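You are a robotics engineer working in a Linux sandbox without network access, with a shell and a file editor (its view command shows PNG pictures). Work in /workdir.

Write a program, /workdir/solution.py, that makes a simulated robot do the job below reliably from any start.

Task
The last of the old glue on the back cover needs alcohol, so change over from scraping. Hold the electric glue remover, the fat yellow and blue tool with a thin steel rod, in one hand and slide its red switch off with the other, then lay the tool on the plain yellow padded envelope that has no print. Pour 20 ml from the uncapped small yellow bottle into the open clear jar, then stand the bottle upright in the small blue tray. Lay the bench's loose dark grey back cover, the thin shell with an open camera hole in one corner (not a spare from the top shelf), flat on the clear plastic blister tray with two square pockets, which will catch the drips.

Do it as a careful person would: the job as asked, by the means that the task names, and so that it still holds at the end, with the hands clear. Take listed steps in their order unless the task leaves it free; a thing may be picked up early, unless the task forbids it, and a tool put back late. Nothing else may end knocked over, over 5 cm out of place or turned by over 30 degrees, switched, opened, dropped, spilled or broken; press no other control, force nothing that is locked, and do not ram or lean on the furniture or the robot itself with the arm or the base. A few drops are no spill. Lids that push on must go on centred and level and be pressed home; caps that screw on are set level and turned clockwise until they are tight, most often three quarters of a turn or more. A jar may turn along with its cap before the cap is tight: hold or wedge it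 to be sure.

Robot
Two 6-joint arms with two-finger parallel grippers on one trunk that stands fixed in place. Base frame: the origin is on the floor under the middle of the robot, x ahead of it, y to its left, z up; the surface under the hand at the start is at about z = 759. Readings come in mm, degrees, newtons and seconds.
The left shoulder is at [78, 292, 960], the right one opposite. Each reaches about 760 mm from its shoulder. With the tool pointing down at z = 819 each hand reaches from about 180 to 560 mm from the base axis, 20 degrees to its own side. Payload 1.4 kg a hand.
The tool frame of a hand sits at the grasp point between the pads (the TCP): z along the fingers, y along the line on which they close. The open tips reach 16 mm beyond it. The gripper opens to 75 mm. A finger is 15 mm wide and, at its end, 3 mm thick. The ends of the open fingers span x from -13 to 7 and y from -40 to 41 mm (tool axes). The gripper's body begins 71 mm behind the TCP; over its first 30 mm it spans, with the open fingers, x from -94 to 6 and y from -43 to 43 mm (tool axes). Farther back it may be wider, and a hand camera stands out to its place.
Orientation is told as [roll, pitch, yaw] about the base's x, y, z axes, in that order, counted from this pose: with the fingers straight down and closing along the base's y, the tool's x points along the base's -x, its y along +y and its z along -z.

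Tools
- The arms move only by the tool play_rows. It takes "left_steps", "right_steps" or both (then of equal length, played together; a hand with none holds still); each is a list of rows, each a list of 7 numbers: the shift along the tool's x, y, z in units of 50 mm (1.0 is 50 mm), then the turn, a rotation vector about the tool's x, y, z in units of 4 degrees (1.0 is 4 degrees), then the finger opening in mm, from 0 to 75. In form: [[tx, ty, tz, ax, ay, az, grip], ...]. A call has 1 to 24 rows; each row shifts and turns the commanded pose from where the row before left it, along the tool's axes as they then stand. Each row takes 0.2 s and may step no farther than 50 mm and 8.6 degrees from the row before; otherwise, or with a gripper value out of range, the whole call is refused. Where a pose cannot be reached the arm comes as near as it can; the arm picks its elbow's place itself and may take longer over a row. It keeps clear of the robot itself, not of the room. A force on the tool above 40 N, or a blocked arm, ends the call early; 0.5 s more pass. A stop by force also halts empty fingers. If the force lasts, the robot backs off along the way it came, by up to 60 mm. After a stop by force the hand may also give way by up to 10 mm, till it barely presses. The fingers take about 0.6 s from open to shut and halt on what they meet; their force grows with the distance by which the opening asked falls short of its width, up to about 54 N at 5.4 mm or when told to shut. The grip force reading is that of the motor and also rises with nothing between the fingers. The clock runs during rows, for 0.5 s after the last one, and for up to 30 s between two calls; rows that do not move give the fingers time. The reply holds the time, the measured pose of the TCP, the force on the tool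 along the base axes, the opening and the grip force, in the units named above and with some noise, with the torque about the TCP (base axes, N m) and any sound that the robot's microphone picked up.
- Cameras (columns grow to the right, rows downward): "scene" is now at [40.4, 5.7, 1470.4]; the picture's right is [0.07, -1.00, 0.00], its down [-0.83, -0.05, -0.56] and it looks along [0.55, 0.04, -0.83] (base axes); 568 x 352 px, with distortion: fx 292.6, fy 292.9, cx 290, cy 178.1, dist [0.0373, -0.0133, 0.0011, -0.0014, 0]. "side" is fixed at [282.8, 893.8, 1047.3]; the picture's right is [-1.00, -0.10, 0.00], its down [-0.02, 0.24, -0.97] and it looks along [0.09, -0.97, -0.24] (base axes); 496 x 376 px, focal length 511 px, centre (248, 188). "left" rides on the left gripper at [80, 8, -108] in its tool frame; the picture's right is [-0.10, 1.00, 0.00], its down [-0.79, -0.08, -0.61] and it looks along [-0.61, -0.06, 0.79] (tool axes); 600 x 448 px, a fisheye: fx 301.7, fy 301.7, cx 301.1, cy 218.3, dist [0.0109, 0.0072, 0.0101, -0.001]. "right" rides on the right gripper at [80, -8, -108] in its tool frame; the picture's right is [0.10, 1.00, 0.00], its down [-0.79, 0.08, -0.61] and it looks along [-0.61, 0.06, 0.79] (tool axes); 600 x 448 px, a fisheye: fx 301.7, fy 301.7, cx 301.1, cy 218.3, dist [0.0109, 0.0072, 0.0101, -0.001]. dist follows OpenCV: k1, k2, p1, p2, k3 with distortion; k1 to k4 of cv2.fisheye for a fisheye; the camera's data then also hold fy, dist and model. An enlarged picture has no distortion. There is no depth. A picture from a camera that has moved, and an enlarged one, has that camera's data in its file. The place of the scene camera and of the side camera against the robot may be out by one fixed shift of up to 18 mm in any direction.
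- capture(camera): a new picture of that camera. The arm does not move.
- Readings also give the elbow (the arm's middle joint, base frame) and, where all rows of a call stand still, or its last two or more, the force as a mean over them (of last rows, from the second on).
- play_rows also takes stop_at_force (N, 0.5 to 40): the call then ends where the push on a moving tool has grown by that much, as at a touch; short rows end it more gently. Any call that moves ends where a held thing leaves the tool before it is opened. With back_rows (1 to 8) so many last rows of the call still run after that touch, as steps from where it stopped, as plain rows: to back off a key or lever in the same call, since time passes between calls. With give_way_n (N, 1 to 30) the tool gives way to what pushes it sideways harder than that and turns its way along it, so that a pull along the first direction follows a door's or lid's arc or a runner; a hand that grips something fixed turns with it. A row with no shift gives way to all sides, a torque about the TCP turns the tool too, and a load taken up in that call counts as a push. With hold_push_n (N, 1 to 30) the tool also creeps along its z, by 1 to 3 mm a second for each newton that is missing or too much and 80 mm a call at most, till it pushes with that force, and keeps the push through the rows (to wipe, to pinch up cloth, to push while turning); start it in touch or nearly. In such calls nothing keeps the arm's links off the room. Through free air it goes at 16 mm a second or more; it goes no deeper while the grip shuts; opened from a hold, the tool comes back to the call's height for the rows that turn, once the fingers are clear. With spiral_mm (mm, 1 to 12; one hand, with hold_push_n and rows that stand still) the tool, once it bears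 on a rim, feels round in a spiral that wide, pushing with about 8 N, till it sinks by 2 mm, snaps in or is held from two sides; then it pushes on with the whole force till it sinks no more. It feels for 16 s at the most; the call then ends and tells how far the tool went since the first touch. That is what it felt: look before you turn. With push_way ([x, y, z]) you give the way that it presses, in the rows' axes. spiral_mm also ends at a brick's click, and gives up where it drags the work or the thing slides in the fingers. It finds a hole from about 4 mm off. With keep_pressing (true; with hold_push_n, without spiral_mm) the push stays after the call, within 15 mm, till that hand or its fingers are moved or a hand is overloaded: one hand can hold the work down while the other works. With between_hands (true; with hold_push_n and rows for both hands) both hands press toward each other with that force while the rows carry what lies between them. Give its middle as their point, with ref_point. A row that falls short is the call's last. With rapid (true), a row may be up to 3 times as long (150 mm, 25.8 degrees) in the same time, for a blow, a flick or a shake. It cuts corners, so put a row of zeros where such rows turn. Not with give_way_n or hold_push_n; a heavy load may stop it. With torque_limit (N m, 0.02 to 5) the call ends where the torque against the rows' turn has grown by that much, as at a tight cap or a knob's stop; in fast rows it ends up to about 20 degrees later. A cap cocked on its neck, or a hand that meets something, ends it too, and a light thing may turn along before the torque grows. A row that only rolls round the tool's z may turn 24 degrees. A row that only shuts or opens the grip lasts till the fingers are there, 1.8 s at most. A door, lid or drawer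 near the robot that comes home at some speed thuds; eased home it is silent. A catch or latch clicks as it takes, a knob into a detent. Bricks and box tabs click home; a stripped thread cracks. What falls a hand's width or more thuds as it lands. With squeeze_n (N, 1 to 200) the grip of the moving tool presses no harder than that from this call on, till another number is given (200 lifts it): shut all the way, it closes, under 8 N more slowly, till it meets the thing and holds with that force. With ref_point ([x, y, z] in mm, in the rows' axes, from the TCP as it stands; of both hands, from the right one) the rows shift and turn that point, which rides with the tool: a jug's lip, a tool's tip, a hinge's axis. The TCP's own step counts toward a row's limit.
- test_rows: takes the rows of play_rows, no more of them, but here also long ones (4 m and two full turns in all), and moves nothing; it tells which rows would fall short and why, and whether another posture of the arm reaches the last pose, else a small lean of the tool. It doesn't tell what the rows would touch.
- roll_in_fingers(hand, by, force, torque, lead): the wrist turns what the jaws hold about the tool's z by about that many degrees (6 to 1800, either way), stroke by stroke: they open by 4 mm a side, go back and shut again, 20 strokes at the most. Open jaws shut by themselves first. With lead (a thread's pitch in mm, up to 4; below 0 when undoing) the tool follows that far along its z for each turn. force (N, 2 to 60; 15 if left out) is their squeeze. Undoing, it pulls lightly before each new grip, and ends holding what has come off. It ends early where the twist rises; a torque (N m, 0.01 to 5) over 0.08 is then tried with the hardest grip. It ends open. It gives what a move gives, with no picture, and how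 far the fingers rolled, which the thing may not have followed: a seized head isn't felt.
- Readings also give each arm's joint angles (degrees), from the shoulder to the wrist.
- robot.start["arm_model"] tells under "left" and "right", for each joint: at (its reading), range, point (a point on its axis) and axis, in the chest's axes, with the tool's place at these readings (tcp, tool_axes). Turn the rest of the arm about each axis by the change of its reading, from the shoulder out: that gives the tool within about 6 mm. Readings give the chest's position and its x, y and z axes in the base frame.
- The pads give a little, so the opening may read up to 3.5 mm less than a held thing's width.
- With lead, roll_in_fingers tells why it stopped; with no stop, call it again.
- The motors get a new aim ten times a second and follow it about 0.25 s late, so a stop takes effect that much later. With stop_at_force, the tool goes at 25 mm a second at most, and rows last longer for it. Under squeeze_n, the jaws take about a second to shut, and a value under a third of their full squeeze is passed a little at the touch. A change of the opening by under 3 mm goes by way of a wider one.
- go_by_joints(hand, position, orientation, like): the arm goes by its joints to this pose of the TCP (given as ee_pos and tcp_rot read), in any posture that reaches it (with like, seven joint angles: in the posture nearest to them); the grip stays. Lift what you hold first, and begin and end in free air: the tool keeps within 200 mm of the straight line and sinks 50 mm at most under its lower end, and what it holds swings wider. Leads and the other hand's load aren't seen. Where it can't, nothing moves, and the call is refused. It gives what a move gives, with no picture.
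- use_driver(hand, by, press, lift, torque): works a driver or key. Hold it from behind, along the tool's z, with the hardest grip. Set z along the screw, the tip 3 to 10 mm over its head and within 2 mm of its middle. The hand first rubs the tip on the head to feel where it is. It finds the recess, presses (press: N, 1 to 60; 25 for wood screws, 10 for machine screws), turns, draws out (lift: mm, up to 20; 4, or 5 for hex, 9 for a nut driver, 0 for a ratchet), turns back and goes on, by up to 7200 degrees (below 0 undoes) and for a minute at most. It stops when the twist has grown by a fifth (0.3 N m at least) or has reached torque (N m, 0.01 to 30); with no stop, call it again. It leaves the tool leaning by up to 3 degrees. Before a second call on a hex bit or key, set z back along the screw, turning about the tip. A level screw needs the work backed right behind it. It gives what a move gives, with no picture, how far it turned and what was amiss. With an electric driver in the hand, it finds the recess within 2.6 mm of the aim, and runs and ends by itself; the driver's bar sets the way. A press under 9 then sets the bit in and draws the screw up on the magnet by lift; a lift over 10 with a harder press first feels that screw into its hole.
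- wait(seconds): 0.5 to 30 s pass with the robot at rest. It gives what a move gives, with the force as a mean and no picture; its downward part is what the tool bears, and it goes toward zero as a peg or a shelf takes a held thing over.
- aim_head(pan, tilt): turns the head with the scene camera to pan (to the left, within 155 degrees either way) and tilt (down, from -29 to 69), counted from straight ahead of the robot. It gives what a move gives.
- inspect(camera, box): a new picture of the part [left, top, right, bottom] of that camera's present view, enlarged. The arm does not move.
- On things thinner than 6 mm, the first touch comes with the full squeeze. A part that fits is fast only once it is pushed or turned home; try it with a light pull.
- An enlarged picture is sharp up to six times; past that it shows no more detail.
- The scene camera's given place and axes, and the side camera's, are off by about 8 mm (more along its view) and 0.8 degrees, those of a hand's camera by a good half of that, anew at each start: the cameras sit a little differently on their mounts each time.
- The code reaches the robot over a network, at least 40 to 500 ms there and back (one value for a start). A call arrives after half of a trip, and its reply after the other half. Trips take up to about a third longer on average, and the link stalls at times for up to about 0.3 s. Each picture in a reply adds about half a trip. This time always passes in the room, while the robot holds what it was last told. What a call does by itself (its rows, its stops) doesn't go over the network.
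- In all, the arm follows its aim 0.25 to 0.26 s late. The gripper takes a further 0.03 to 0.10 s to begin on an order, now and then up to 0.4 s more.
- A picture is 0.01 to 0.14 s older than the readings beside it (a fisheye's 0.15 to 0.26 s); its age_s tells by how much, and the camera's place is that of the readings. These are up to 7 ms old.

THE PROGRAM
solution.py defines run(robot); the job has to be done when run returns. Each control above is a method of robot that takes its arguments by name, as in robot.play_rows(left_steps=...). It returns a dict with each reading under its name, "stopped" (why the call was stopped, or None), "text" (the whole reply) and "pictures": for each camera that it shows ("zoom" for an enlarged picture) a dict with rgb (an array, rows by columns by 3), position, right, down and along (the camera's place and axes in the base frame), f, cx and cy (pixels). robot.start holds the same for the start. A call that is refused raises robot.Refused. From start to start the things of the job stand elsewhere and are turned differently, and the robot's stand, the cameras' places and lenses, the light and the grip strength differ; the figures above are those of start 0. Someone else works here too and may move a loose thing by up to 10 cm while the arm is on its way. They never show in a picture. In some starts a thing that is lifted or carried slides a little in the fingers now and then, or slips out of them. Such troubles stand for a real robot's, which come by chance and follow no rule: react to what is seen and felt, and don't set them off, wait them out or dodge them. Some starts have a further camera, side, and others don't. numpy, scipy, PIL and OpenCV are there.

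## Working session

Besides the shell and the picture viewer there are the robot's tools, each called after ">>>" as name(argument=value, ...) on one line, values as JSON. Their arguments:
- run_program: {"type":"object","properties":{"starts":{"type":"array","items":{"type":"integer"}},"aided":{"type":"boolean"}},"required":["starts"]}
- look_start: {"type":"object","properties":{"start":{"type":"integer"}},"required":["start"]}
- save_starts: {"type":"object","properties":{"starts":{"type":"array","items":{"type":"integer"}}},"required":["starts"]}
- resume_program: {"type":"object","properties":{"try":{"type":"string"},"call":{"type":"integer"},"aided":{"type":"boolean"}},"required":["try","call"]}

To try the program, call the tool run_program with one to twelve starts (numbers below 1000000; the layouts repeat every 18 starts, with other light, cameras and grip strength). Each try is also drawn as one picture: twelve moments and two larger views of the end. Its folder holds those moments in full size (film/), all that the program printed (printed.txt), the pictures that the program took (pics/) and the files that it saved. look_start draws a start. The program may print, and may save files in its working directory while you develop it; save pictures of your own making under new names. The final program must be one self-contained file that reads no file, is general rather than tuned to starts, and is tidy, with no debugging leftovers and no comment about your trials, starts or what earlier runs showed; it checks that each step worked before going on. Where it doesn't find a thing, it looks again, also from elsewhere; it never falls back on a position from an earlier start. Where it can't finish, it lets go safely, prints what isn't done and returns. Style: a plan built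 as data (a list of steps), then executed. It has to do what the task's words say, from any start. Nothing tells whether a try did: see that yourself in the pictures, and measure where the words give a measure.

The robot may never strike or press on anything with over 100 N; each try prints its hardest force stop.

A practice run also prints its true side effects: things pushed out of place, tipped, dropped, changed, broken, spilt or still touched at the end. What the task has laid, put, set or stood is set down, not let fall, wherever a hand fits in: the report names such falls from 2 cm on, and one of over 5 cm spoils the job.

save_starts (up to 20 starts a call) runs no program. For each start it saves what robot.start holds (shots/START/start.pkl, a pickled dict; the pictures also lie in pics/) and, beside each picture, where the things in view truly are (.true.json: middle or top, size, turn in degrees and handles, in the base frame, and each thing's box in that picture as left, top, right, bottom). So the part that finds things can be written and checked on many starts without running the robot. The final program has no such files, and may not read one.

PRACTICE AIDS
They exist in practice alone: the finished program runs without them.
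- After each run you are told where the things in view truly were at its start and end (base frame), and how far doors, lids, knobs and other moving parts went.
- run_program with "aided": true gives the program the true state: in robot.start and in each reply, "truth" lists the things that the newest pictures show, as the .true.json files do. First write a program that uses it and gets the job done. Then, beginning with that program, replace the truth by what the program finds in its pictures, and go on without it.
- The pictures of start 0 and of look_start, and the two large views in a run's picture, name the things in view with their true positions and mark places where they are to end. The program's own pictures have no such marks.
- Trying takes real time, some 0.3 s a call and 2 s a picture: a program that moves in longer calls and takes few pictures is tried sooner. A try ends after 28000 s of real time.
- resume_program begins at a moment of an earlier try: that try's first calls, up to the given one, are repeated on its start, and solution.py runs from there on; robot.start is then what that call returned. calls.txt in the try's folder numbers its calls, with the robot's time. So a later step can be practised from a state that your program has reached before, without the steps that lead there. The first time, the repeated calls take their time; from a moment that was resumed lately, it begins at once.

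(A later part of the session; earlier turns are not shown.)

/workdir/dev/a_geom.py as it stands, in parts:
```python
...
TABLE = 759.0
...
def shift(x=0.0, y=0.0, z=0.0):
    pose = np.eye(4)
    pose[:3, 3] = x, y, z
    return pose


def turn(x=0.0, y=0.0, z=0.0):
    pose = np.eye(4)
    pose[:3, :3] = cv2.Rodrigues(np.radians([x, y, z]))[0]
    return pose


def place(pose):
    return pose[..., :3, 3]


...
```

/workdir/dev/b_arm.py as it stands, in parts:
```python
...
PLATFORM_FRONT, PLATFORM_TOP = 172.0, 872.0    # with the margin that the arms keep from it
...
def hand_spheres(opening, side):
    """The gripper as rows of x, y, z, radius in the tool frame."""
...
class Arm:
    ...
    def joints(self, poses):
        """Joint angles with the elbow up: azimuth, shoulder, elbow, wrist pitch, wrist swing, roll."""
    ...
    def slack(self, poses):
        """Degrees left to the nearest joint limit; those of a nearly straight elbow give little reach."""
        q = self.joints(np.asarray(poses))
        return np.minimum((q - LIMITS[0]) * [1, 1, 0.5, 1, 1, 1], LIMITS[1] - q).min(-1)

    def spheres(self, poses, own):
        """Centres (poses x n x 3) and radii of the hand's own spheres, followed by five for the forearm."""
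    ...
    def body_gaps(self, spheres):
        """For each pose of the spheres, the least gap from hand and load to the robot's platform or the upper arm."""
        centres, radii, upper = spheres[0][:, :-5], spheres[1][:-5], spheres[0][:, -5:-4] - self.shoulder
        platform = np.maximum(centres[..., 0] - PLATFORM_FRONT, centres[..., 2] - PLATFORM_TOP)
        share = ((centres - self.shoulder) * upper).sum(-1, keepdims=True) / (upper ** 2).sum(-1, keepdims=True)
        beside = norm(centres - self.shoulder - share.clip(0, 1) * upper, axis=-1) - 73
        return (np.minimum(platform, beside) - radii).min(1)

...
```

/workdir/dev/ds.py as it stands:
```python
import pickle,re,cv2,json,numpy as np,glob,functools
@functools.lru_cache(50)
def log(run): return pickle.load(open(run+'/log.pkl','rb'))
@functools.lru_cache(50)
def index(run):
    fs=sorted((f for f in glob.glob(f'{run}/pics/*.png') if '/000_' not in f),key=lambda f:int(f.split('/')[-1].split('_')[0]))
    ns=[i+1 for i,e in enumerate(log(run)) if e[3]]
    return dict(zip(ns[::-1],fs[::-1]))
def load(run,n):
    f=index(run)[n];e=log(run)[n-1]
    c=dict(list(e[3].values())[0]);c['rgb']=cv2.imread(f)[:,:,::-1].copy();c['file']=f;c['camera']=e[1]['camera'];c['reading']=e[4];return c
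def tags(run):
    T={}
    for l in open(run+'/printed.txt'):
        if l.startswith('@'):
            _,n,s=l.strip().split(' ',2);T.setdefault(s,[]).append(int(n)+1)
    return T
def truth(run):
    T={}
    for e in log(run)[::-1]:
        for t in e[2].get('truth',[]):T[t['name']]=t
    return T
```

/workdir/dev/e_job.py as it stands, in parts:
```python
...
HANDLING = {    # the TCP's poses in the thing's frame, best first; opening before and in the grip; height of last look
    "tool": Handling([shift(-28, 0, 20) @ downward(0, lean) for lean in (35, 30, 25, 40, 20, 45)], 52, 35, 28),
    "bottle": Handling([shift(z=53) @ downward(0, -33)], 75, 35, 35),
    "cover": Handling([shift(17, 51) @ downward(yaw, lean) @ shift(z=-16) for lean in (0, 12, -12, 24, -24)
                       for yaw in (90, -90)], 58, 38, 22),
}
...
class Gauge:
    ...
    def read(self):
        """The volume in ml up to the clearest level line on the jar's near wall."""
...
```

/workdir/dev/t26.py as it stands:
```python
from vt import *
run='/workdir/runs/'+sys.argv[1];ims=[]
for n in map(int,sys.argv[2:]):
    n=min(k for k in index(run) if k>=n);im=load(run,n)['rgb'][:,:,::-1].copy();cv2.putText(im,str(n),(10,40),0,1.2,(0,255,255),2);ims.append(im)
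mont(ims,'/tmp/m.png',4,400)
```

>>> run_program(starts=[52,53,54,55,56,57,58,59,60,61])

```text
start 52: the program ran to its end; ended at 418 s after 316 calls; force stops 0; side effects: none; picture: runs/017_start52/film.png
truly, at the start (base frame, mm): electric glue remover middle [583.0, 179.0, 772.0], turned -38.0 degrees; glue remover switch middle [582.0, 179.0, 787.0], slid to 6.0 (shut 0.0, open 6.0); wide padded envelope middle [448.0, 305.0, 761.0], turned 2.0 degrees; yellow needle bottle middle [440.0, -16.0, 806.0], turned 112.0 degrees; alcohol jar middle [408.0, 128.0, 791.0], turned -172.0 degrees; screw tray middle [273.0, -30.0, 765.0], turned -148.0 degrees; phone back cover middle [295.0, -181.0, 760.0], turned -19.0 degrees; two-pocket blister tray middle [435.0, -286.0, 761.0], turned -1.0 degrees; charging cable middle [585.0, -351.0, 762.0]; replacement screen middle [658.0, -207.0, 761.0], turned -29.0 degrees; clamping rubber band middle [695.0, -295.0, 766.0]; rubber-banded phone middle [695.0, -295.0, 766.0], turned -24.0 degrees; charging plug middle [596.0, -49.0, 767.0], turned -9.0 degrees; needle cap middle [500.0, 450.0, 783.0], turned -90.0 degrees; glue tube cap middle [730.0, -430.0, 773.0], turned -90.0 degrees; jar lid middle [500.0, 550.0, 765.0], turned -90.0 degrees
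truly, at the end (base frame, mm): electric glue remover middle [445.0, 312.0, 774.0], turned -73.0 degrees; glue remover switch middle [443.0, 319.0, 789.0], slid to 0.0 (shut 0.0, open 6.0); wide padded envelope middle [448.0, 305.0, 760.0], turned 2.0 degrees; yellow needle bottle middle [270.0, -30.0, 809.0], turned -83.0 degrees; alcohol jar middle [408.0, 128.0, 791.0], turned -172.0 degrees; screw tray middle [273.0, -30.0, 765.0], turned -148.0 degrees; phone back cover middle [428.0, -280.0, 764.0], turned 179.0 degrees; two-pocket blister tray middle [431.0, -287.0, 761.0], turned -1.0 degrees; needle cap middle [500.0, 450.0, 783.0], turned -90.0 degrees; jar lid middle [500.0, 550.0, 765.0], turned -90.0 degrees; glue remover rod middle [467.0, 238.0, 775.0], turned to 552036.9 degrees (shut 0.0, open 360.0); charging cable middle [585.0, -351.0, 762.0]
truly, parts that move: glue remover switch slides from 0 (shut) to 6 (open) mm: 6 at the start, -0 to 6 on the way, 0 at the end; screwdriver swivel turns from 0 (shut) to 360 (open) degrees: 0 at the start, 0 to 0 on the way, 0 at the end; glue remover rod turns from 0 (shut) to 360 (open) degrees: 273935 at the start, 273935 to 552037 on the way, 552037 at the end; charging port slides from 0 (shut) to 0 (open) mm: -0 at the start, -0 to -0 on the way, -0 at the end
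Done: 19.7 of 20 ml poured

start 53: the program ran to its end; ended at 492 s after 301 calls; force stops 0; side effects: none; picture: runs/017_start53/film.png
truly, at the start (base frame, mm): electric glue remover middle [583.0, 178.0, 772.0], turned -38.0 degrees; glue remover switch middle [582.0, 179.0, 787.0], slid to 6.0 (shut 0.0, open 6.0); wide padded envelope middle [393.0, 240.0, 761.0], turned 178.0 degrees; yellow needle bottle middle [394.0, -47.0, 806.0], turned 77.0 degrees; alcohol jar middle [410.0, 73.0, 791.0], turned -19.0 degrees; screw tray middle [266.0, -105.0, 765.0], turned -83.0 degrees; phone back cover middle [301.0, -302.0, 760.0], turned 2.0 degrees; two-pocket blister tray middle [453.0, -198.0, 761.0], turned -177.0 degrees; needle cap middle [500.0, 450.0, 783.0], turned -90.0 degrees; jar lid middle [500.0, 550.0, 765.0], turned -90.0 degrees; charging plug middle [596.0, -49.0, 767.0], turned -9.0 degrees
truly, at the end (base frame, mm): electric glue remover middle [393.0, 244.0, 774.0], turned -92.0 degrees; glue remover switch middle [393.0, 251.0, 789.0], slid to 0.0 (shut 0.0, open 6.0); wide padded envelope middle [393.0, 240.0, 760.0], turned 178.0 degrees; yellow needle bottle middle [265.0, -107.0, 809.0], turned -91.0 degrees; alcohol jar middle [410.0, 73.0, 791.0], turned -19.0 degrees; screw tray middle [266.0, -105.0, 765.0], turned -83.0 degrees; phone back cover middle [451.0, -201.0, 764.0], turned 3.0 degrees; two-pocket blister tray middle [449.0, -199.0, 761.0], turned -177.0 degrees; needle cap middle [500.0, 450.0, 783.0], turned -90.0 degrees; jar lid middle [500.0, 550.0, 765.0], turned -90.0 degrees; glue remover rod middle [390.0, 167.0, 775.0], turned to 656932.5 degrees (shut 0.0, open 360.0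); charging cable middle [585.0, -351.0, 762.0]
truly, parts that move: glue remover switch slides from 0 (shut) to 6 (open) mm: 6 at the start, 0 to 6 on the way, 0 at the end; screwdriver swivel turns from 0 (shut) to 360 (open) degrees: 0 at the start, 0 to 0 on the way, 0 at the end; glue remover rod turns from 0 (shut) to 360 (open) degrees: 300140 at the start, 300140 to 656932 on the way, 656932 at the end; charging port slides from 0 (shut) to 0 (open) mm: -0 at the start, -0 to -0 on the way, -0 at the end
Done: 18.9 of 20 ml poured

start 54: the program ran to its end; ended at 425 s after 302 calls; force stops 0; side effects: none; picture: runs/017_start54/film.png
truly, at the start (base frame, mm): electric glue remover middle [583.0, 179.0, 772.0], turned -38.0 degrees; wide padded envelope middle [284.0, 321.0, 761.0], turned -171.0 degrees; yellow needle bottle middle [477.0, 3.0, 806.0], turned 17.0 degrees; alcohol jar middle [481.0, 126.0, 791.0], turned -105.0 degrees; screw tray middle [357.0, 145.0, 765.0], turned 178.0 degrees; phone back cover middle [304.0, -244.0, 760.0], turned 8.0 degrees; two-pocket blister tray middle [483.0, -223.0, 762.0], turned -61.0 degrees; charging cable middle [585.0, -346.0, 763.0]; replacement screen middle [658.0, -207.0, 761.0], turned -29.0 degrees; clamping rubber band middle [695.0, -295.0, 766.0]; rubber-banded phone middle [695.0, -295.0, 766.0], turned -24.0 degrees; charging plug middle [596.0, -49.0, 767.0], turned -9.0 degrees; glue tube cap middle [730.0, -430.0, 773.0], turned -90.0 degrees; glue tube middle [740.0, -167.0, 772.0], turned -66.0 degrees; green screwdriver middle [773.0, -192.0, 766.0], turned 99.0 degrees; screwdriver swivel middle [765.0, -135.0, 769.0], turned to -0.0 degrees (shut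 0.0, open 360.0)
truly, at the end (base frame, mm): electric glue remover middle [281.0, 325.0, 774.0], turned -66.0 degrees; wide padded envelope middle [284.0, 321.0, 760.0], turned -171.0 degrees; yellow needle bottle middle [357.0, 149.0, 809.0], turned 72.0 degrees; alcohol jar middle [481.0, 126.0, 791.0], turned -105.0 degrees; screw tray middle [357.0, 145.0, 765.0], turned 178.0 degrees; phone back cover middle [476.0, -225.0, 768.0], turned 118.0 degrees; two-pocket blister tray middle [483.0, -224.0, 762.0], turned -61.0 degrees; glue remover rod middle [312.0, 254.0, 775.0], turned to 589664.7 degrees (shut 0.0, open 360.0); needle cap middle [500.0, 450.0, 783.0], turned -90.0 degrees; jar lid middle [500.0, 550.0, 765.0], turned -90.0 degrees; charging cable middle [585.0, -346.0, 764.0]
truly, parts that move: screwdriver swivel turns from 0 (shut) to 360 (open) degrees: -0 at the start, -0 to -0 on the way, 0 at the end; glue remover switch slides from 0 (shut) to 6 (open) mm: 6 at the start, 0 to 6 on the way, 0 at the end; glue remover rod turns from 0 (shut) to 360 (open) degrees: 281430 at the start, 281430 to 589665 on the way, 589665 at the end; charging port slides from 0 (shut) to 0 (open) mm: -0 at the start, -0 to -0 on the way, -0 at the end
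Done: 18.8 of 20 ml poured

start 55: the program ran to its end; ended at 462 s after 328 calls; force stops 0; side effects: none; picture: runs/017_start55/film.png
truly, at the start (base frame, mm): electric glue remover middle [583.0, 179.0, 772.0], turned -38.0 degrees; wide padded envelope middle [316.0, 384.0, 761.0], turned -53.0 degrees; yellow needle bottle middle [440.0, -11.0, 806.0], turned -85.0 degrees; alcohol jar middle [401.0, 152.0, 791.0], turned 131.0 degrees; screw tray middle [329.0, -92.0, 765.0], turned 154.0 degrees; phone back cover middle [406.0, -294.0, 760.0], turned -77.0 degrees; two-pocket blister tray middle [476.0, -149.0, 762.0], turned 100.0 degrees; charging cable middle [585.0, -351.0, 763.0]; replacement screen middle [658.0, -207.0, 761.0], turned -29.0 degrees; clamping rubber band middle [695.0, -295.0, 766.0]; rubber-banded phone middle [695.0, -295.0, 766.0], turned -24.0 degrees; charging plug middle [596.0, -49.0, 767.0], turned -9.0 degrees; glue tube cap middle [730.0, -430.0, 773.0], turned -90.0 degrees; glue tube middle [740.0, -167.0, 772.0], turned -66.0 degrees; green screwdriver middle [773.0, -192.0, 766.0], turned 99.0 degrees; screwdriver swivel middle [765.0, -135.0, 769.0], turned to -0.0 degrees (shut 0.0, open 360.0)
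truly, at the end (base frame, mm): electric glue remover middle [322.0, 383.0, 774.0], turned 52.0 degrees; wide padded envelope middle [316.0, 384.0, 760.0], turned -53.0 degrees; yellow needle bottle middle [326.0, -93.0, 809.0], turned 81.0 degrees; alcohol jar middle [401.0, 152.0, 791.0], turned 131.0 degrees; screw tray middle [329.0, -92.0, 765.0], turned 154.0 degrees; phone back cover middle [482.0, -155.0, 767.0], turned -70.0 degrees; two-pocket blister tray middle [476.0, -148.0, 762.0], turned 100.0 degrees; glue remover rod middle [369.0, 445.0, 774.0], turned to 653689.1 degrees (shut 0.0, open 360.0); needle cap middle [500.0, 450.0, 783.0], turned -90.0 degrees; jar lid middle [500.0, 550.0, 765.0], turned -90.0 degrees; charging cable middle [585.0, -351.0, 763.0]
truly, parts that move: screwdriver swivel turns from 0 (shut) to 360 (open) degrees: -0 at the start, -0 to -0 on the way, 0 at the end; glue remover switch slides from 0 (shut) to 6 (open) mm: 6 at the start, -0 to 6 on the way, 0 at the end; glue remover rod turns from 0 (shut) to 360 (open) degrees: 284288 at the start, 284288 to 653689 on the way, 653689 at the end; charging port slides from 0 (shut) to 0 (open) mm: -0.1 at the start, -0.1 to -0.1 on the way, -0.1 at the end; screwdriver swivel turns from 0 (shut) to 360 (open) degrees: 0 at the start, 0 to 0 on the way, 0 at the end; screwdriver swivel turns from 0 (shut) to 360 (open) degrees: -0 at the start, -0 to -0 on the way, -0 at the end
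Done: 19.9 of 20 ml poured

start 56: the program ran to its end; ended at 509 s after 324 calls; force stops 0; side effects: none; picture: runs/017_start56/film.png
truly, at the start (base frame, mm): electric glue remover middle [583.0, 179.0, 772.0], turned -38.0 degrees; wide padded envelope middle [360.0, 312.0, 761.0], turned -32.0 degrees; yellow needle bottle middle [357.0, -78.0, 806.0], turned -57.0 degrees; alcohol jar middle [413.0, 49.0, 791.0], turned -117.0 degrees; screw tray middle [277.0, 31.0, 765.0], turned 13.0 degrees; phone back cover middle [305.0, -244.0, 760.0], turned -28.0 degrees; two-pocket blister tray middle [451.0, -220.0, 761.0], turned 178.0 degrees; charging cable middle [585.0, -351.0, 762.0]; replacement screen middle [658.0, -207.0, 761.0], turned -29.0 degrees; clamping rubber band middle [695.0, -295.0, 766.0]; rubber-banded phone middle [695.0, -295.0, 766.0], turned -24.0 degrees; charging plug middle [596.0, -49.0, 767.0], turned -9.0 degrees; charging board middle [652.0, -95.0, 761.0], turned -94.0 degrees; needle cap middle [500.0, 450.0, 783.0], turned -90.0 degrees; glue tube cap middle [730.0, -430.0, 773.0], turned -90.0 degrees; jar lid middle [500.0, 550.0, 765.0], turned -90.0 degrees
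truly, at the end (base frame, mm): electric glue remover middle [365.0, 309.0, 774.0], turned 58.0 degrees; wide padded envelope middle [364.0, 311.0, 760.0], turned -31.0 degrees; yellow needle bottle middle [276.0, 30.0, 809.0], turned 168.0 degrees; alcohol jar middle [413.0, 49.0, 791.0], turned -117.0 degrees; screw tray middle [277.0, 31.0, 765.0], turned 13.0 degrees; phone back cover middle [458.0, -227.0, 764.0], turned -2.0 degrees; two-pocket blister tray middle [457.0, -222.0, 761.0], turned 178.0 degrees; glue remover rod middle [406.0, 375.0, 775.0], turned to 659864.2 degrees (shut 0.0, open 360.0); needle cap middle [500.0, 450.0, 783.0], turned -90.0 degrees; jar lid middle [500.0, 550.0, 765.0], turned -90.0 degrees; charging cable middle [586.0, -351.0, 762.0]
truly, parts that move: glue remover switch slides from 0 (shut) to 6 (open) mm: 6 at the start, -0 to 6 on the way, 0 at the end; screwdriver swivel turns from 0 (shut) to 360 (open) degrees: 0 at the start, 0 to 0 on the way, 0 at the end; glue remover rod turns from 0 (shut) to 360 (open) degrees: 291028 at the start, 291028 to 659864 on the way, 659864 at the end; charging port slides from 0 (shut) to 0 (open) mm: -0 at the start, -0 to -0 on the way, -0 at the end
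Done: 20.4 of 20 ml poured

start 57: the program ran to its end; ended at 767 s after 348 calls; force stops 0; side effects: glue remover tipped; driver silver was pushed out of place; picture: runs/017_start57/film.png
truly, at the start (base frame, mm): electric glue remover middle [583.0, 179.0, 772.0], turned -38.0 degrees; glue remover switch middle [582.0, 179.0, 787.0], slid to 6.0 (shut 0.0, open 6.0); wide padded envelope middle [347.0, 313.0, 761.0], turned 78.0 degrees; yellow needle bottle middle [428.0, -133.0, 806.0], turned 128.0 degrees; alcohol jar middle [360.0, 147.0, 791.0], turned 82.0 degrees; screw tray middle [389.0, 3.0, 765.0], turned -169.0 degrees; phone back cover middle [303.0, -103.0, 760.0], turned 72.0 degrees; two-pocket blister tray middle [478.0, -288.0, 761.0], turned -91.0 degrees; charging cable middle [586.0, -347.0, 763.0]; replacement screen middle [658.0, -207.0, 761.0], turned -29.0 degrees; clamping rubber band middle [695.0, -295.0, 766.0]; rubber-banded phone middle [695.0, -295.0, 766.0], turned -24.0 degrees; charging plug middle [596.0, -49.0, 767.0], turned -9.0 degrees; charging board middle [652.0, -95.0, 761.0], turned -94.0 degrees; glue tube cap middle [730.0, -430.0, 773.0], turned -90.0 degrees; needle cap middle [500.0, 450.0, 783.0], turned -90.0 degrees
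truly, at the end (base frame, mm): electric glue remover middle [610.0, 222.0, 776.0], turned -98.0 degrees; wide padded envelope middle [347.0, 313.0, 761.0], turned 78.0 degrees; yellow needle bottle middle [390.0, 5.0, 809.0], turned -18.0 degrees; alcohol jar middle [360.0, 147.0, 791.0], turned 82.0 degrees; screw tray middle [389.0, 3.0, 765.0], turned -169.0 degrees; phone back cover middle [479.0, -289.0, 767.0], turned 99.0 degrees; two-pocket blister tray middle [478.0, -288.0, 761.0], turned -91.0 degrees; needle cap middle [500.0, 450.0, 783.0], turned -90.0 degrees; jar lid middle [500.0, 550.0, 765.0], turned -90.0 degrees; charging cable middle [586.0, -347.0, 763.0]
truly, parts that move: glue remover switch slides from 0 (shut) to 6 (open) mm: 6 at the start, 5.9 to 6 on the way, 6 at the end; screwdriver swivel turns from 0 (shut) to 360 (open) degrees: 0 at the start, -0.2 to 0 on the way, -0.1 at the end; glue remover rod turns from 0 (shut) to 360 (open) degrees: 280028 at the start, 280028 to 3.90769e+06 on the way, 3.90769e+06 at the end; charging port slides from 0 (shut) to 0 (open) mm: -0 at the start, -0 to -0 on the way, -0 at the end
43 take the tool is not in the hand
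68 take there is no clear way to the tool within reach
75 take there is no clear way to the tool within reach
81 take there is no clear way to the tool within reach
87 take there is no clear way to the tool within reach
93 take there is no clear way to the tool within reach
Not done: slide the glue remover's switch off (there is no clear way to the tool within reach)
99 take there is no clear way to the tool within reach
105 take there is no clear way to the tool within reach
111 take there is no clear way to the tool within reach
117 take there is no clear way to the tool within reach
123 take there is no clear way to the tool within reach
129 take there is no clear way to the tool within reach
Not done: lay the glue remover on the envelope (there is no clear way to the tool within reach)
Done: 18.9 of 20 ml poured

start 58: the program ran to its end; ended at 504 s after 329 calls; force stops 0; side effects: none; picture: runs/017_start58/film.png
truly, at the start (base frame, mm): electric glue remover middle [633.0, 179.0, 772.0], turned -38.0 degrees; wide padded envelope middle [422.0, 328.0, 761.0], turned 32.0 degrees; yellow needle bottle middle [393.0, -68.0, 806.0], turned -110.0 degrees; alcohol jar middle [468.0, -18.0, 791.0], turned -171.0 degrees; screw tray middle [378.0, 109.0, 765.0], turned 53.0 degrees; phone back cover middle [323.0, -272.0, 760.0], turned 14.0 degrees; two-pocket blister tray middle [510.0, -218.0, 761.0], turned 37.0 degrees; charging cable middle [636.0, -351.0, 763.0]; replacement screen middle [708.0, -207.0, 761.0], turned -29.0 degrees; clamping rubber band middle [745.0, -295.0, 766.0]; rubber-banded phone middle [745.0, -295.0, 766.0], turned -24.0 degrees; glue tube cap middle [780.0, -430.0, 773.0], turned -90.0 degrees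; glue tube middle [790.0, -167.0, 772.0], turned -66.0 degrees; red silicone mat top [738.0, 25.0, 762.0], turned -90.0 degrees
truly, at the end (base frame, mm): electric glue remover middle [421.0, 331.0, 774.0], turned -59.0 degrees; wide padded envelope middle [422.0, 328.0, 760.0], turned 32.0 degrees; yellow needle bottle middle [381.0, 112.0, 809.0], turned -81.0 degrees; alcohol jar middle [468.0, -18.0, 791.0], turned -171.0 degrees; screw tray middle [378.0, 109.0, 765.0], turned 53.0 degrees; phone back cover middle [510.0, -215.0, 767.0], turned -141.0 degrees; two-pocket blister tray middle [505.0, -219.0, 761.0], turned 38.0 degrees; glue remover rod middle [461.0, 264.0, 775.0], turned to 639314.8 degrees (shut 0.0, open 360.0); needle cap middle [550.0, 450.0, 783.0], turned -90.0 degrees; jar lid middle [550.0, 550.0, 765.0], turned -90.0 degrees
truly, parts that move: glue remover switch slides from 0 (shut) to 6 (open) mm: 6 at the start, -0 to 6 on the way, 0 at the end; screwdriver swivel turns from 0 (shut) to 360 (open) degrees: 0 at the start, 0 to 0 on the way, -0 at the end; glue remover rod turns from 0 (shut) to 360 (open) degrees: 281538 at the start, 281538 to 639315 on the way, 639315 at the end; charging port slides from 0 (shut) to 0 (open) mm: 0 at the start, 0 to 0 on the way, 0 at the end; screwdriver swivel turns from 0 (shut) to 360 (open) degrees: 0 at the start, 0 to 0 on the way, 0 at the end; screwdriver swivel turns from 0 (shut) to 360 (open) degrees: -0 at the start, -0 to -0 on the way, -0 at the end
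Done: 19.4 of 20 ml poured

start 59: the program ran to its end; ended at 395 s after 278 calls; force stops 0; side effects: none; picture: runs/017_start59/film.png
truly, at the start (base frame, mm): electric glue remover middle [533.0, 179.0, 772.0], turned -38.0 degrees; glue remover switch middle [532.0, 179.0, 787.0], slid to 6.0 (shut 0.0, open 6.0); wide padded envelope middle [410.0, 338.0, 761.0], turned -59.0 degrees; yellow needle bottle middle [325.0, -120.0, 806.0], turned -22.0 degrees; alcohol jar middle [389.0, -3.0, 791.0], turned 6.0 degrees; screw tray middle [281.0, 7.0, 765.0], turned 104.0 degrees; phone back cover middle [256.0, -235.0, 760.0], turned 169.0 degrees; two-pocket blister tray middle [400.0, -277.0, 761.0], turned 168.0 degrees; charging cable middle [535.0, -351.0, 762.0]; replacement screen middle [608.0, -207.0, 761.0], turned -29.0 degrees; clamping rubber band middle [645.0, -295.0, 766.0]; rubber-banded phone middle [645.0, -295.0, 766.0], turned -24.0 degrees; charging plug middle [546.0, -49.0, 767.0], turned -9.0 degrees; glue tube cap middle [680.0, -430.0, 773.0], turned -90.0 degrees; glue tube middle [690.0, -167.0, 772.0], turned -66.0 degrees; SIM tray middle [641.0, -66.0, 763.0], turned -103.0 degrees
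truly, at the end (base frame, mm): electric glue remover middle [412.0, 335.0, 774.0], turned 31.0 degrees; glue remover switch middle [406.0, 331.0, 789.0], slid to 0.0 (shut 0.0, open 6.0); wide padded envelope middle [410.0, 338.0, 760.0], turned -59.0 degrees; yellow needle bottle middle [280.0, 10.0, 809.0], turned -45.0 degrees; alcohol jar middle [389.0, -3.0, 791.0], turned 6.0 degrees; screw tray middle [281.0, 7.0, 765.0], turned 104.0 degrees; phone back cover middle [256.0, -235.0, 760.0], turned 169.0 degrees; two-pocket blister tray middle [400.0, -277.0, 761.0], turned 168.0 degrees; needle cap middle [450.0, 450.0, 783.0], turned -90.0 degrees; jar lid middle [450.0, 550.0, 765.0], turned -90.0 degrees; glue remover rod middle [478.0, 375.0, 775.0], turned to 580789.2 degrees (shut 0.0, open 360.0); charging cable middle [535.0, -351.0, 762.0]; solder reel middle [622.0, 600.0, 771.0], turned -90.0 degrees
truly, parts that move: glue remover switch slides from 0 (shut) to 6 (open) mm: 6 at the start, -0 to 6 on the way, 0 at the end; screwdriver swivel turns from 0 (shut) to 360 (open) degrees: 0 at the start, 0 to 0 on the way, 0 at the end; glue remover rod turns from 0 (shut) to 360 (open) degrees: 279651 at the start, 279651 to 580789 on the way, 580789 at the end; charging port slides from 0 (shut) to 0 (open) mm: 0 at the start, 0 to 0 on the way, 0 at the end
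Done: 19.8 of 20 ml poured
247 take there is no clear way to the cover within reach
254 take there is no clear way to the cover within reach
260 take there is no clear way to the cover within reach
266 take there is no clear way to the cover within reach
272 take there is no clear way to the cover within reach
278 take there is no clear way to the cover within reach
Not done: lay the back cover on the blister tray (there is no clear way to the cover within reach)

start 60: the program ran to its end; ended at 567 s after 312 calls; force stops 0; side effects: none; picture: runs/017_start60/film.png
truly, at the start (base frame, mm): electric glue remover middle [533.0, 229.0, 772.0], turned -38.0 degrees; glue remover switch middle [532.0, 229.0, 787.0], slid to 6.0 (shut 0.0, open 6.0); wide padded envelope middle [271.0, 395.0, 761.0], turned 140.0 degrees; yellow needle bottle middle [411.0, 56.0, 806.0], turned -106.0 degrees; alcohol jar middle [381.0, 168.0, 791.0], turned -165.0 degrees; screw tray middle [276.0, 153.0, 765.0], turned 55.0 degrees; phone back cover middle [264.0, -231.0, 760.0], turned -29.0 degrees; two-pocket blister tray middle [405.0, -169.0, 763.0], turned 166.0 degrees; charging cable middle [535.0, -299.0, 764.0]; clamping rubber band middle [645.0, -245.0, 766.0]; rubber-banded phone middle [645.0, -245.0, 766.0], turned -24.0 degrees; replacement screen middle [608.0, -157.0, 761.0], turned -29.0 degrees; glue tube cap middle [680.0, -380.0, 773.0], turned -90.0 degrees; charging board middle [602.0, -45.0, 761.0], turned -94.0 degrees; charging plug middle [546.0, 1.0, 767.0], turned -9.0 degrees; glue tube middle [690.0, -117.0, 772.0], turned -66.0 degrees
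truly, at the end (base frame, mm): electric glue remover middle [272.0, 392.0, 774.0], turned 63.0 degrees; glue remover switch middle [269.0, 386.0, 789.0], slid to 0.0 (shut 0.0, open 6.0); wide padded envelope middle [273.0, 394.0, 760.0], turned 140.0 degrees; yellow needle bottle middle [276.0, 149.0, 809.0], turned -97.0 degrees; alcohol jar middle [381.0, 168.0, 791.0], turned -165.0 degrees; screw tray middle [276.0, 153.0, 765.0], turned 55.0 degrees; phone back cover middle [402.0, -177.0, 765.0], turned -13.0 degrees; two-pocket blister tray middle [406.0, -172.0, 762.0], turned 166.0 degrees; glue remover rod middle [308.0, 461.0, 775.0], turned to 690279.1 degrees (shut 0.0, open 360.0); needle cap middle [450.0, 500.0, 783.0], turned -90.0 degrees; jar lid middle [450.0, 600.0, 765.0], turned -90.0 degrees; charging cable middle [536.0, -300.0, 764.0]; microfibre cloth middle [598.0, -655.0, 761.0]
truly, parts that move: glue remover switch slides from 0 (shut) to 6 (open) mm: 6 at the start, 0 to 6 on the way, 0 at the end; screwdriver swivel turns from 0 (shut) to 360 (open) degrees: 0 at the start, 0 to 0 on the way, 0 at the end; glue remover rod turns from 0 (shut) to 360 (open) degrees: 304454 at the start, 304454 to 690279 on the way, 690279 at the end; charging port slides from 0 (shut) to 0 (open) mm: 0 at the start, 0 to 0 on the way, 0 at the end
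Done: 19.7 of 20 ml poured

start 61: the program ran to its end; ended at 427 s after 348 calls; force stops 0; side effects: none; picture: runs/017_start61/film.png
truly, at the start (base frame, mm): electric glue remover middle [633.0, 229.0, 772.0], turned -38.0 degrees; wide padded envelope middle [422.0, 407.0, 761.0], turned -51.0 degrees; yellow needle bottle middle [352.0, 24.0, 806.0], turned -68.0 degrees; alcohol jar middle [516.0, 210.0, 791.0], turned -64.0 degrees; screw tray middle [362.0, 143.0, 765.0], turned 140.0 degrees; phone back cover middle [350.0, -132.0, 760.0], turned -75.0 degrees; two-pocket blister tray middle [503.0, -211.0, 761.0], turned -8.0 degrees; charging cable middle [635.0, -301.0, 762.0]; replacement screen middle [708.0, -157.0, 761.0], turned -29.0 degrees; clamping rubber band middle [745.0, -245.0, 766.0]; rubber-banded phone middle [745.0, -245.0, 766.0], turned -24.0 degrees; glue tube cap middle [780.0, -380.0, 773.0], turned -90.0 degrees; charging plug middle [646.0, 1.0, 767.0], turned -9.0 degrees; charging board middle [702.0, -45.0, 761.0], turned -94.0 degrees; glue tube middle [790.0, -117.0, 772.0], turned -66.0 degrees
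truly, at the end (base frame, mm): electric glue remover middle [421.0, 404.0, 774.0], turned 39.0 degrees; wide padded envelope middle [422.0, 407.0, 760.0], turned -51.0 degrees; yellow needle bottle middle [363.0, 145.0, 809.0], turned 149.0 degrees; alcohol jar middle [516.0, 210.0, 791.0], turned -64.0 degrees; screw tray middle [362.0, 143.0, 765.0], turned 140.0 degrees; phone back cover middle [507.0, -211.0, 764.0], turned 172.0 degrees; two-pocket blister tray middle [503.0, -211.0, 761.0], turned -8.0 degrees; glue remover rod middle [481.0, 452.0, 775.0], turned to 593816.5 degrees (shut 0.0, open 360.0); needle cap middle [550.0, 500.0, 783.0], turned -90.0 degrees; jar lid middle [550.0, 600.0, 765.0], turned -90.0 degrees
truly, parts that move: glue remover switch slides from 0 (shut) to 6 (open) mm: 6 at the start, -0 to 6 on the way, 0 at the end; screwdriver swivel turns from 0 (shut) to 360 (open) degrees: 0 at the start, 0 to 0 on the way, 0 at the end; glue remover rod turns from 0 (shut) to 360 (open) degrees: 266225 at the start, 266225 to 593816 on the way, 593816 at the end; charging port slides from 0 (shut) to 0 (open) mm: -0 at the start, -0 to -0 on the way, -0 at the end
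Done: 20.2 of 20 ml poured
```

```bash
cd /workdir/dev; awk '$1>=20 && $1<=70' ../runs/017_start57/log.txt | grep -v ">> park\|>> check" | awk '!($2=="see" && $3~/tool[-0-9]/ && $5<0.7)' | cut -c1-150; echo; awk '$1>=240 && $1<=256' ../runs/017_start59/log.txt | cut -c1-150;  grep "see cover" ../runs/017_start59/log.txt | cut -c1-120
```

```text
20    mv l settle 1 at [561.6 200.9 849.3] lag [-1.   0.7 -6. ] [ 0.1  0.6 -0.2] F [-1.4, 0.0, -1.2] w 52.0 0.2 t 55.2
21    mv l settle 1 at [562.2 201.  851.9] lag [-1.5  1.1 -8. ] [0.2 0.8 0.1] F [11.4, -0.4, -0.8] w 52.0 0.1 t 56.1
22 see tool spot 0.99 [584.3 180.6 764. ] tilt [-0.  1.] yaw -40.0 ('d', [-0.0, -2.1, -0.4])
23    mv l settle 2 at [567.9 198.4 834.1] lag [ 3.7 -0.7 10.4] [ 0.2 -0.9  0.1] F [2.6, -0.5, 1.9] w 52.0 0.1 t 58.9
24    mv l settle 1 at [560.1 199.8 808.7] lag [ 0.5 -0.8  5.2] [ 0.  -0.3  0.1] F [-3.4, 0.3, 1.4] w 52.0 0.1 t 59.8
25    mv l settle 1 at [560.9 199.5 808.9] lag [-1.1 -1.4  2.7] [-0.1 -0.   0.1] F [-6.6, 0.6, 0.3] w 52.0 0.1 t 60.7
26    mv l settle 1 at [563.7 197.4 812.9] lag [ 0.  -4.   4.2] [-0.2 -0.3 -0. ] F [2.0, -0.3, 0.0] w 52.0 0.0 t 61.5
27    mv l settle 1 at [562.6 200.4 810.4] lag [-0.2 -3.4  2.8] [-0.1 -0.2  0. ] F [5.8, -1.4, 0.3] w 52.0 0.0 t 62.4
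28 see tool spot 0.90 [584.  184.1 762.3] tilt [0.1 0.2] yaw -39.9 ('d', [-0.3, 2.1, -1.4])
29    mv l settle 1 at [562.7 202.6 808.5] lag [-0.1 -2.9  6.4] [ 0.2 -0.1  0. ] F [-7.1, 0.6, 0.9] w 52.0 0.1 t 64.9
30    mv l settle 1 at [564.5 203.3 805.4] lag [ 1.9 -1.9  7.2] [ 0.1 -0.5  0.1] F [-0.1, 0.8, 1.3] w 52.0 0.1 t 65.8
31    mv l settle 1 at [561.7 203.4 802. ] lag [ 0.8 -0.9  4.8] [ 0.1 -0.3  0.2] F [-5.7, 0.7, 0.5] w 52.0 0.1 t 66.6
32    mv l settle 1 at [562.2 202.2 802.9] lag [ 0.6 -1.1  3.7] [ 0.1 -0.2  0.2] F [-11.9, 2.0, 0.1] w 52.0 0.2 t 67.5
33    mv l settle 3 at [564.8 202.4 789.7] lag [ 2.9 -1.   9.1] [ 0.2 -0.6 -0. ] F [-0.1, -0.8, 1.6] w 52.0 0.0 t 68.8
34    mv l settle 1 at [561.9 201.9 780.8] lag [ 2.  -1.4  7. ] [ 0.3 -0.6 -0.3] F [-9.6, 0.6, 1.3] w 52.0 0.0 t 69.6
35    mv l settle 1 at [562.4 202.7 780.5] lag [ 1.9 -1.   5.4] [ 0.1 -0.7 -0.3] F [0.7, -0.7, 1.2] w 52.0 0.1 t 70.5
36    mv l settle 1 at [562.3 202.7 780.5] lag [ 1.7 -0.6  3.8] [-0.2 -0.8 -0.3] F [-1.5, -0.2, -0.5] w 52.0 0.0 t 71.3
37    mv l settle 1 at [560.8 202.5 782.2] lag [ 0.  -0.4  3.9] [-0.1 -0.4 -0.2] F [-0.3, 0.6, 0.0] w 52.0 0.1 t 72.2
38    mv l settle 1 at [561.7 202.7 781.8] lag [-0.7 -0.1  3.5] [-0.2 -0.1 -0.1] F [-11.8, 1.6, 1.7] w 52.0 0.0 t 73.0
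39    mv l grip 3 at [561.9 202.3 782. ] lag [-0.5 -0.5  3.7] [-0.2 -0.1 -0.2] F [-3.5, 0.1, 0.6] w 34.4 58.2 t 74.5
40    mv l take 5 at [555.4 202.8 789.2] lag [ -7.    0.  -14.1] [ 0.2  1.9 -0.2] F [6.3, -1.1, -4.1] w 34.4 58.4 t 76.2
41 see tool check_hold 0.79 [577.2 184.  767. ] tilt [ 1.5 -0.6] yaw -40.4 
41    grip [-29.4   0.   21.4] z [ 19.2  -0.5 -54. ] y [-0.6 57.3 -0.8]
42    mv l take 4 at [559.5 202.2 843.9] lag [-2.9 -0.6 -9.4] [ 0.2  1.3 -0.2] F [0.7, -0.3, -1.5] w 0.0 44.2 t 78.6
43    mv l grip 3 at [560.7 202.2 848.6] lag [-1.7 -0.6 -4.7] [ 0.2  0.8 -0.2] F [-0.5, -0.5, -1.4] w 75.3 0.0 t 80.3
43 !! check_hold Trouble('the tool is not in the hand')
43 !! take Trouble('the tool is not in the hand')
43 >> take ['tool', 'envelope'] cpu 64 wall 339
43 >> approach ['tool', 'envelope'] cpu 64 wall 339
43 >> look ['left', 'tool', ''] cpu 65 wall 339
44    mv l travel 2 at [560.6 200.4 903.8] lag [ 0.4 -1.1 -5.2] [ 0.1  0.2 -0. ] F [8.1, -1.7, 1.5] w 52.0 0.2 t 81.5
45 see tool spot 0.42 [600.8 226.6 768.9] tilt [-2.5  0.8] yaw 120.0 ('d', [19.3, 43.2, 9.9])
45 see tool115 spot 0.81 [607.4 217.1 752.6] tilt [-0.4  1.6] yaw -60.3 ('d', [25.8, 33.7, -6.4])
45 >> roll_back ['left', ''] cpu 86 wall 375
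46    mv l settle 3 at [591.1 240.2 864. ] lag [ 1.8 -1.1  5.9] [ 0.3 -1.   0.1] F [2.2, -0.4, 1.2] w 52.0 0.0 t 104.4
47    mv l settle 1 at [592.4 244.3 849.9] lag [ 1.4 -1.   6.9] [ 0.1 -0.7  0.1] F [-8.6, -0.9, 1.2] w 52.0 0.1 t 105.5
48 see tool spot 0.21 [605.7 228.8 756.3] tilt [-0.3  1.5] yaw -58.8 ('d', [-0.6, 7.4, 3.6])
49    mv l grip 3 at [590.3 244.5 845. ] lag [-0.7 -0.8  2. ] [ 0.1 -0.3 -0. ] F [0.6, -0.1, 0.6] w 0.2 34.3 t 115.5
50    mv l settle 5 at [569.7 233.2 819. ] lag [-1.6  0.8 -7.9] [0.  1.  0.1] F [8.5, 0.4, -0.6] w 0.2 34.3 t 117.1
51    mv l settle 2 at [568.1 231.4 827.7] lag [-2.   1.7 -6.4] [-0.   1.   0.2] F [12.8, 0.7, -1.1] w 0.2 34.2 t 118.4
52    mv l settle 5 at [573.6 229.7 817.1] lag [3.3 1.1 8.9] [-0.3 -0.5  0.2] F [0.1, 1.5, 1.5] w 0.2 34.7 t 120.1
53    mv l settle 3 at [568.1 229.5 798.5] lag [2.5 0.4 6.6] [-0.3 -0.8  0.1] F [-4.5, -0.1, 1.4] w 0.2 34.1 t 121.3
54    mv l settle 6 at [591.4 241.1 799.8] lag [-2.2 -3.5  7.4] [0.  0.4 0.3] F [4.3, 0.4, 1.9] w 0.2 34.5 t 123.2
55    mv l settle 2 at [596.1 246.1 800.2] lag [-4.6 -3.5  8.5] [-0.3  0.8  0. ] F [6.2, 0.9, 3.9] w 0.2 34.0 t 124.3
56    mv l settle 1 at [597.9 246.8 800.3] lag [-5.6 -3.4  9.7] [-0.3  1.2 -0.2] F [-6.9, -0.9, 1.3] w 0.2 34.2 t 125.2
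57    mv l settle 8 at [595.4 245.2 824.8] lag [-1.3 -0.6 -7.8] [-0.2  0.8 -0.2] F [4.0, 0.0, -2.2] w 0.2 34.1 t 127.4
58    mv l settle 4 at [590.3 244.2 842.4] lag [ -2.    1.2 -10.2] [-0.1  1.1 -0.1] F [-0.3, -0.1, -3.0] w 0.2 34.4 t 128.9
59    mv l settle 1 at [590.1 241.7 845.7] lag [ -2.3   0.7 -11.1] [-0.1  1.4 -0.1] F [0.8, 0.0, -1.1] w 0.2 34.2 t 129.7
59 >> look ['left', 'tool', ''] cpu 95 wall 426
60    mv l travel 5 at [532.7 269.3 905.1] lag [-3.6 -1.8 -7.4] [ 0.2  1.6 -0.1] F [7.9, 0.0, 0.6] w 52.2 0.0 t 131.8
61 see tool spot 0.33 [628.2 197.5 747.9] tilt [ 1.5 -1.9] yaw -85.5 ('d', [2.3, -33.1, -14.6])
61 see tool115 spot 0.82 [626.1 209.7 750.9] tilt [-3.1  5.2] yaw -103.7 ('d', [0.2, -21.0, -11.6])
61 >> roll_back ['left', ''] cpu 125 wall 522
62    mv l settle 5 at [570.3 262.9 882.3] lag [0. 0. 0.] [0. 0. 0.] F [4.4, 0.3, 2.0] w 52.2 0.1 t 163.2
63 see tool spot 0.07 [611.5 227.1 747.7] tilt [-2.3 -0.9] yaw -109.3 ('d', [-5.9, 3.1, 6.3])
64    mv l grip 3 at [572.4 262.4 882.5] lag [ 2.1 -0.5  0.2] [ 0.1 -0.5 -0.1] F [1.5, 0.9, -0.1] w 0.1 44.7 t 177.5
65    mv l settle 13 at [571.7 262.7 875.3] lag [0. 0. 0.] [ 0. -0.  0.] F [-0.3, -0.9, -0.6] w 0.1 44.8 t 178.6
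66    mv l settle 16 at [572.9 260.3 873.4] lag [0. 0. 0.] [ 0.  0. -0.] F [-9.7, -0.5, -0.4] w 0.1 45.0 t 179.6
67    mv l settle 17 at [575.  260.4 870.6] lag [0. 0. 0.] [0. 0. 0.] F [3.1, 0.3, 0.4] w 0.1 44.5 t 180.7
68    mv l settle 10 at [575.3 260.2 869.4] lag [0. 0. 0.] [-0. -0.  0.] F [-2.6, -0.7, 0.2] w 0.1 44.3 t 181.6
68 !! approach Trouble('there is no clear way to the tool within reach')
68 !! take Trouble('there is no clear way to the tool within reach')
68 >> take ['tool', 'envelope'] cpu 137 wall 586
69    mv l travel 11 at [264.  472.1 980.4] lag [ 4.   2.1 -4.6] [-0.8  0.6 -1. ] F [4.5, 2.6, 2.0] w 52.2 0.1 t 186.8
69 >> survey [['tool']] cpu 138 wall 590

240    mv r lower 1 at [274.5  18.5 814.8] lag [1.2 3.5 7.9] [ 0.7 -0.2 -0.1] F [-2.0, -1.1, 5.5] w 34.6 57.4 t 335.7
240 lowered -0.6
241 see tray spot 0.91 [275.6  16.6 762. ] tilt [-0.1 -0.3] yaw -72.7 ('d', [0.9, -0.9, -0.8])
242    mv r grip 3 at [274.2  18.3 810.9] lag [0.9 3.3 4. ] [ 0.4 -0.3 -0.1] F [0.2, 0.5, 2.6] w 42.5 0.0 t 338.8
243    mv r grip 3 at [274.4  17.6 809.8] lag [1.1 2.6 2.9] [ 0.4 -0.1 -0.1] F [-1.6, -0.4, 1.3] w 74.4 0.0 t 340.3
244    mv r let_go 4 at [270.   14.1 830.5] lag [-3.3 -0.9 -6.4] [-0.5  1.1 -0.1] F [-0.2, -0.4, -1.8] w 74.4 0.1 t 341.8
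245    mv r let_go 3 at [270.4  14.5 885. ] lag [-2.9 -0.5 -6.9] [-0.4  0.9 -0.1] F [0.5, 0.1, -2.6] w 74.4 0.1 t 343.1
246 see bottle spot 0.85 [274.   20.  764.1] tilt [-0.1 -0.3] yaw -62.2 ('d', [-0.2, 0.3, -0.1])
247 see tray spot 1.00 [275.1  16.1 763.4] tilt [ 0.  -0.2] yaw -72.7 ('d', [-0.5, -0.5, 1.4])
247 >> take ['cover', 'blister'] cpu 149 wall 1029
247 >> approach ['cover', 'blister'] cpu 149 wall 1029
247 >> park ['left'] cpu 149 wall 1030
247 !! approach Trouble('there is no clear way to the cover within reach')
247 !! take Trouble('there is no clear way to the cover within reach')
247 >> take ['cover', 'blister'] cpu 149 wall 1030
247 >> park ['left', 'right'] cpu 149 wall 1030
248    mv r travel 18 at [ 259.7 -469.7  980.3] lag [-0.3  0.3 -4.7] [ 0.7  0.4 -0.4] F [2.3, -0.6, -0.8] w 57.7 0.1 t 350.8
248 >> survey [['cover']] cpu 150 wall 1034
254 see cover survey 1.00 [ 242.6 -223.9  763. ] tilt [-0.4 -0. ] yaw 169.1 ('d', [-207.4, -253.9, 4.0])
254 >> approach ['cover', 'blister'] cpu 158 wall 1050
254 >> park ['left'] cpu 158 wall 1051
254 !! approach Trouble('there is no clear way to the cover within reach')
254 !! take Trouble('there is no clear way to the cover within reach')
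254 >> take ['cover', 'blister'] cpu 158 wall 1051
254 >> park ['left', 'right'] cpu 158 wall 1051
254 >> survey [['cover']] cpu 158 wall 1051
13 see cover survey 1.00 [ 242.5 -223.9  763. ] tilt [-0.4 -0. ] yaw 169.1 ('d', [-207.5, -253.9, 4.0])
254 see cover survey 1.00 [ 242.6 -223.9  763. ] tilt [-0.4 -0. ] yaw 169.1 ('d', [-207.4, -253.9, 4.0])
260 see cover survey 1.00 [ 242.6 -224.   762.8] tilt [-0.3  0. ] yaw 169.1 ('d', [-207.4, -254.0, 3.8])
266 see cover survey 1.00 [ 242.5 -223.9  763. ] tilt [-0.3 -0.1] yaw 169.1 ('d', [-207.5, -253.9, 4.0])
272 see cover survey 1.00 [ 242.5 -223.9  763.2] tilt [-0.4 -0.1] yaw 169.1 ('d', [-207.5, -253.9, 4.2])
278 see cover survey 1.00 [ 242.5 -223.9  763.3] tilt [-0.4 -0.1] yaw 169.1 ('d', [-207.5, -253.9, 4.3])
```

```bash
cd /workdir/dev; cat > t54.py <<'E'
from vt import *
exec(open('e_job.py').read())
class L: reading={'chest position':[0,0,960],'right_tcp_rot':[0,0,0],'right_ee_pos':[300,-300,900],'left_tcp_rot':[0,0,0],'left_ee_pos':[300,300,900]}
arm=Arm(L,'right')
for x,y in((242.5,-223.9),(256,-235)):
    C=shift(x,y,TABLE)@turn(z=169)
    for i,g in enumerate(HANDLING['cover'].grips):
        P=np.array([C@g,shift(z=50)@C@g]);sp=arm.spheres(P,hand_spheres(58,-1))
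        c,r=sp;plat=(np.maximum(c[:,:-5,0]-PLATFORM_FRONT,c[:,:-5,2]-PLATFORM_TOP)-r[:-5]).min(1)
        print(i,np.round(place(P[0])),'q',np.round(arm.joints(P[0])),'slack',np.round(arm.slack(P)),'body',np.round(arm.body_gaps(sp)),'plat',np.round(plat))
E
python t54.py; python t26.py 017_start57 28 41 45 48 61 63; grep -n "cover" ../runs/014_start41/log.txt | head -8 | cut -c1-130; sed -n 36,46p ../runs/017_start57/calls.txt | cut -c1-200
```

```text
0 [ 216. -271.  775.] q [ -5.  -3. 162.  21.   0.  96.] slack [ 6. 12.] body [-28.  -9.] plat [-28.  -9.]
1 [ 216. -271.  775.] q [ 24.   4. 156.  21.   0. -55.] slack [12. 18.] body [-11.  -2.] plat [-11.  -2.]
2 [ 217. -267.  775.] q [  9.  -1. 159.  27. -11. 110.] slack [5. 5.] body [-24.  -3.] plat [-24.  -3.]
3 [ 215. -274.  775.] q [ 12.  -3. 161.  18.  11. -66.] slack [ 7. 14.] body [-14.  -4.] plat [-14.  -4.]
4 [ 215. -274.  775.] q [-20.   2. 163.  17.  12.  81.] slack [ 5. 10.] body [-31. -16.] plat [-31. -16.]
5 [ 217. -267.  775.] q [ 32.  14. 149.  26.  -9. -46.] slack [19. 23.] body [-8. -0.] plat [-8. -0.]
6 [ 217. -264.  774.] q [ 21.   6. 153.  34. -20. 124.] slack [-9. -9.] body [-17.  -1.] plat [-17.  -1.]
7 [ 215. -277.  774.] q [ -2.  -5. 163.  17.  24. -80.] slack [ 5. 11.] body [-17.  -6.] plat [-17.  -6.]
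8 [ 215. -277.  774.] q [-32.  13. 160.  16.  22.  68.] slack [ 8. 12.] body [-33. -32.] plat [-33. -32.]
9 [ 217. -264.  774.] q [ 39.  25. 140.  33. -15. -38.] slack [28. 30.] body [-5.  2.] plat [-5.  2.]
0 [ 230. -282.  775.] q [ -9.   0. 159.  20.   0.  92.] slack [ 9. 14.] body [-14.  -2.] plat [-14.  -2.]
1 [ 230. -282.  775.] q [ 19.   5. 154.  21.   0. -60.] slack [14. 19.] body [2. 8.] plat [2. 8.]
2 [ 230. -279.  775.] q [  4.   1. 157.  26. -12. 106.] slack [9. 9.] body [-11.   6.] plat [-11.   6.]
3 [ 229. -285.  775.] q [  8.  -0. 158.  18.  11. -71.] slack [10. 16.] body [-1.  5.] plat [-1.  5.]
4 [ 229. -285.  775.] q [-22.   6. 159.  18.  12.  79.] slack [ 9. 14.] body [-17. -13.] plat [-17. -13.]
5 [ 230. -279.  775.] q [ 28.  14. 147.  26.  -9. -51.] slack [21. 24.] body [5. 8.] plat [5. 8.]
6 [ 231. -275.  774.] q [ 16.   7. 151.  33. -21. 119.] slack [-4. -4.] body [-7.  9.] plat [-7.  9.]
7 [ 228. -288.  774.] q [ -5.  -1. 160.  19.  24. -84.] slack [ 8. 14.] body [-4. -1.] plat [-4. -1.]
8 [ 228. -288.  774.] q [-32.  16. 156.  18.  22.  67.] slack [12. 15.] body [-19. -19.] plat [-19. -19.]
9 [ 231. -275.  774.] q [ 34.  25. 140.  33. -17. -42.] slack [28. 31.] body [8. 8.] plat [8. 8.]
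7:7 >> survey [['envelope', 'cover', 'blister', 'tray', 'jar', 'bottle', 'cap', 'tool']] cpu 2 wall 14
9:13 see cover survey 1.00 [ 254.8 -221.1  749.6] tilt [ 0.8 -0. ] yaw 170.0 ('d', [-195.2, -251.1, -9.4])
352:273 >> take ['cover', 'blister'] cpu 193 wall 1309
353:273 >> approach ['cover', 'blister'] cpu 193 wall 1309
356:274 >> look ['right', 'cover', ''] cpu 194 wall 1314
358:276 see cover spot 1.00 [ 262.3 -219.6  759.9] tilt [-2.2 -1.7] yaw 172.0 ('d', [10.4, -1.3, 0.9])
361:279 see cover spot 0.98 [ 250.9 -223.   748.8] tilt [0.9 5.6] yaw 171.8 ('d', [-5.8, 1.0, -8.7])
364:282 see cover spot 0.92 [ 250.8 -217.6  755.8] tilt [ 1.9 -5.2] yaw 171.4 ('d', [-1.4, -3.6, 1.9])
36 71.3 s play_rows
37 72.2 s play_rows
38 73.0 s play_rows
39 74.5 s play_rows
40 76.2 s play_rows
41 76.3 s inspect
42 78.6 s play_rows
43 80.3 s play_rows
44 81.5 s play_rows
45 81.6 s inspect
46 104.4 s play_rows
```

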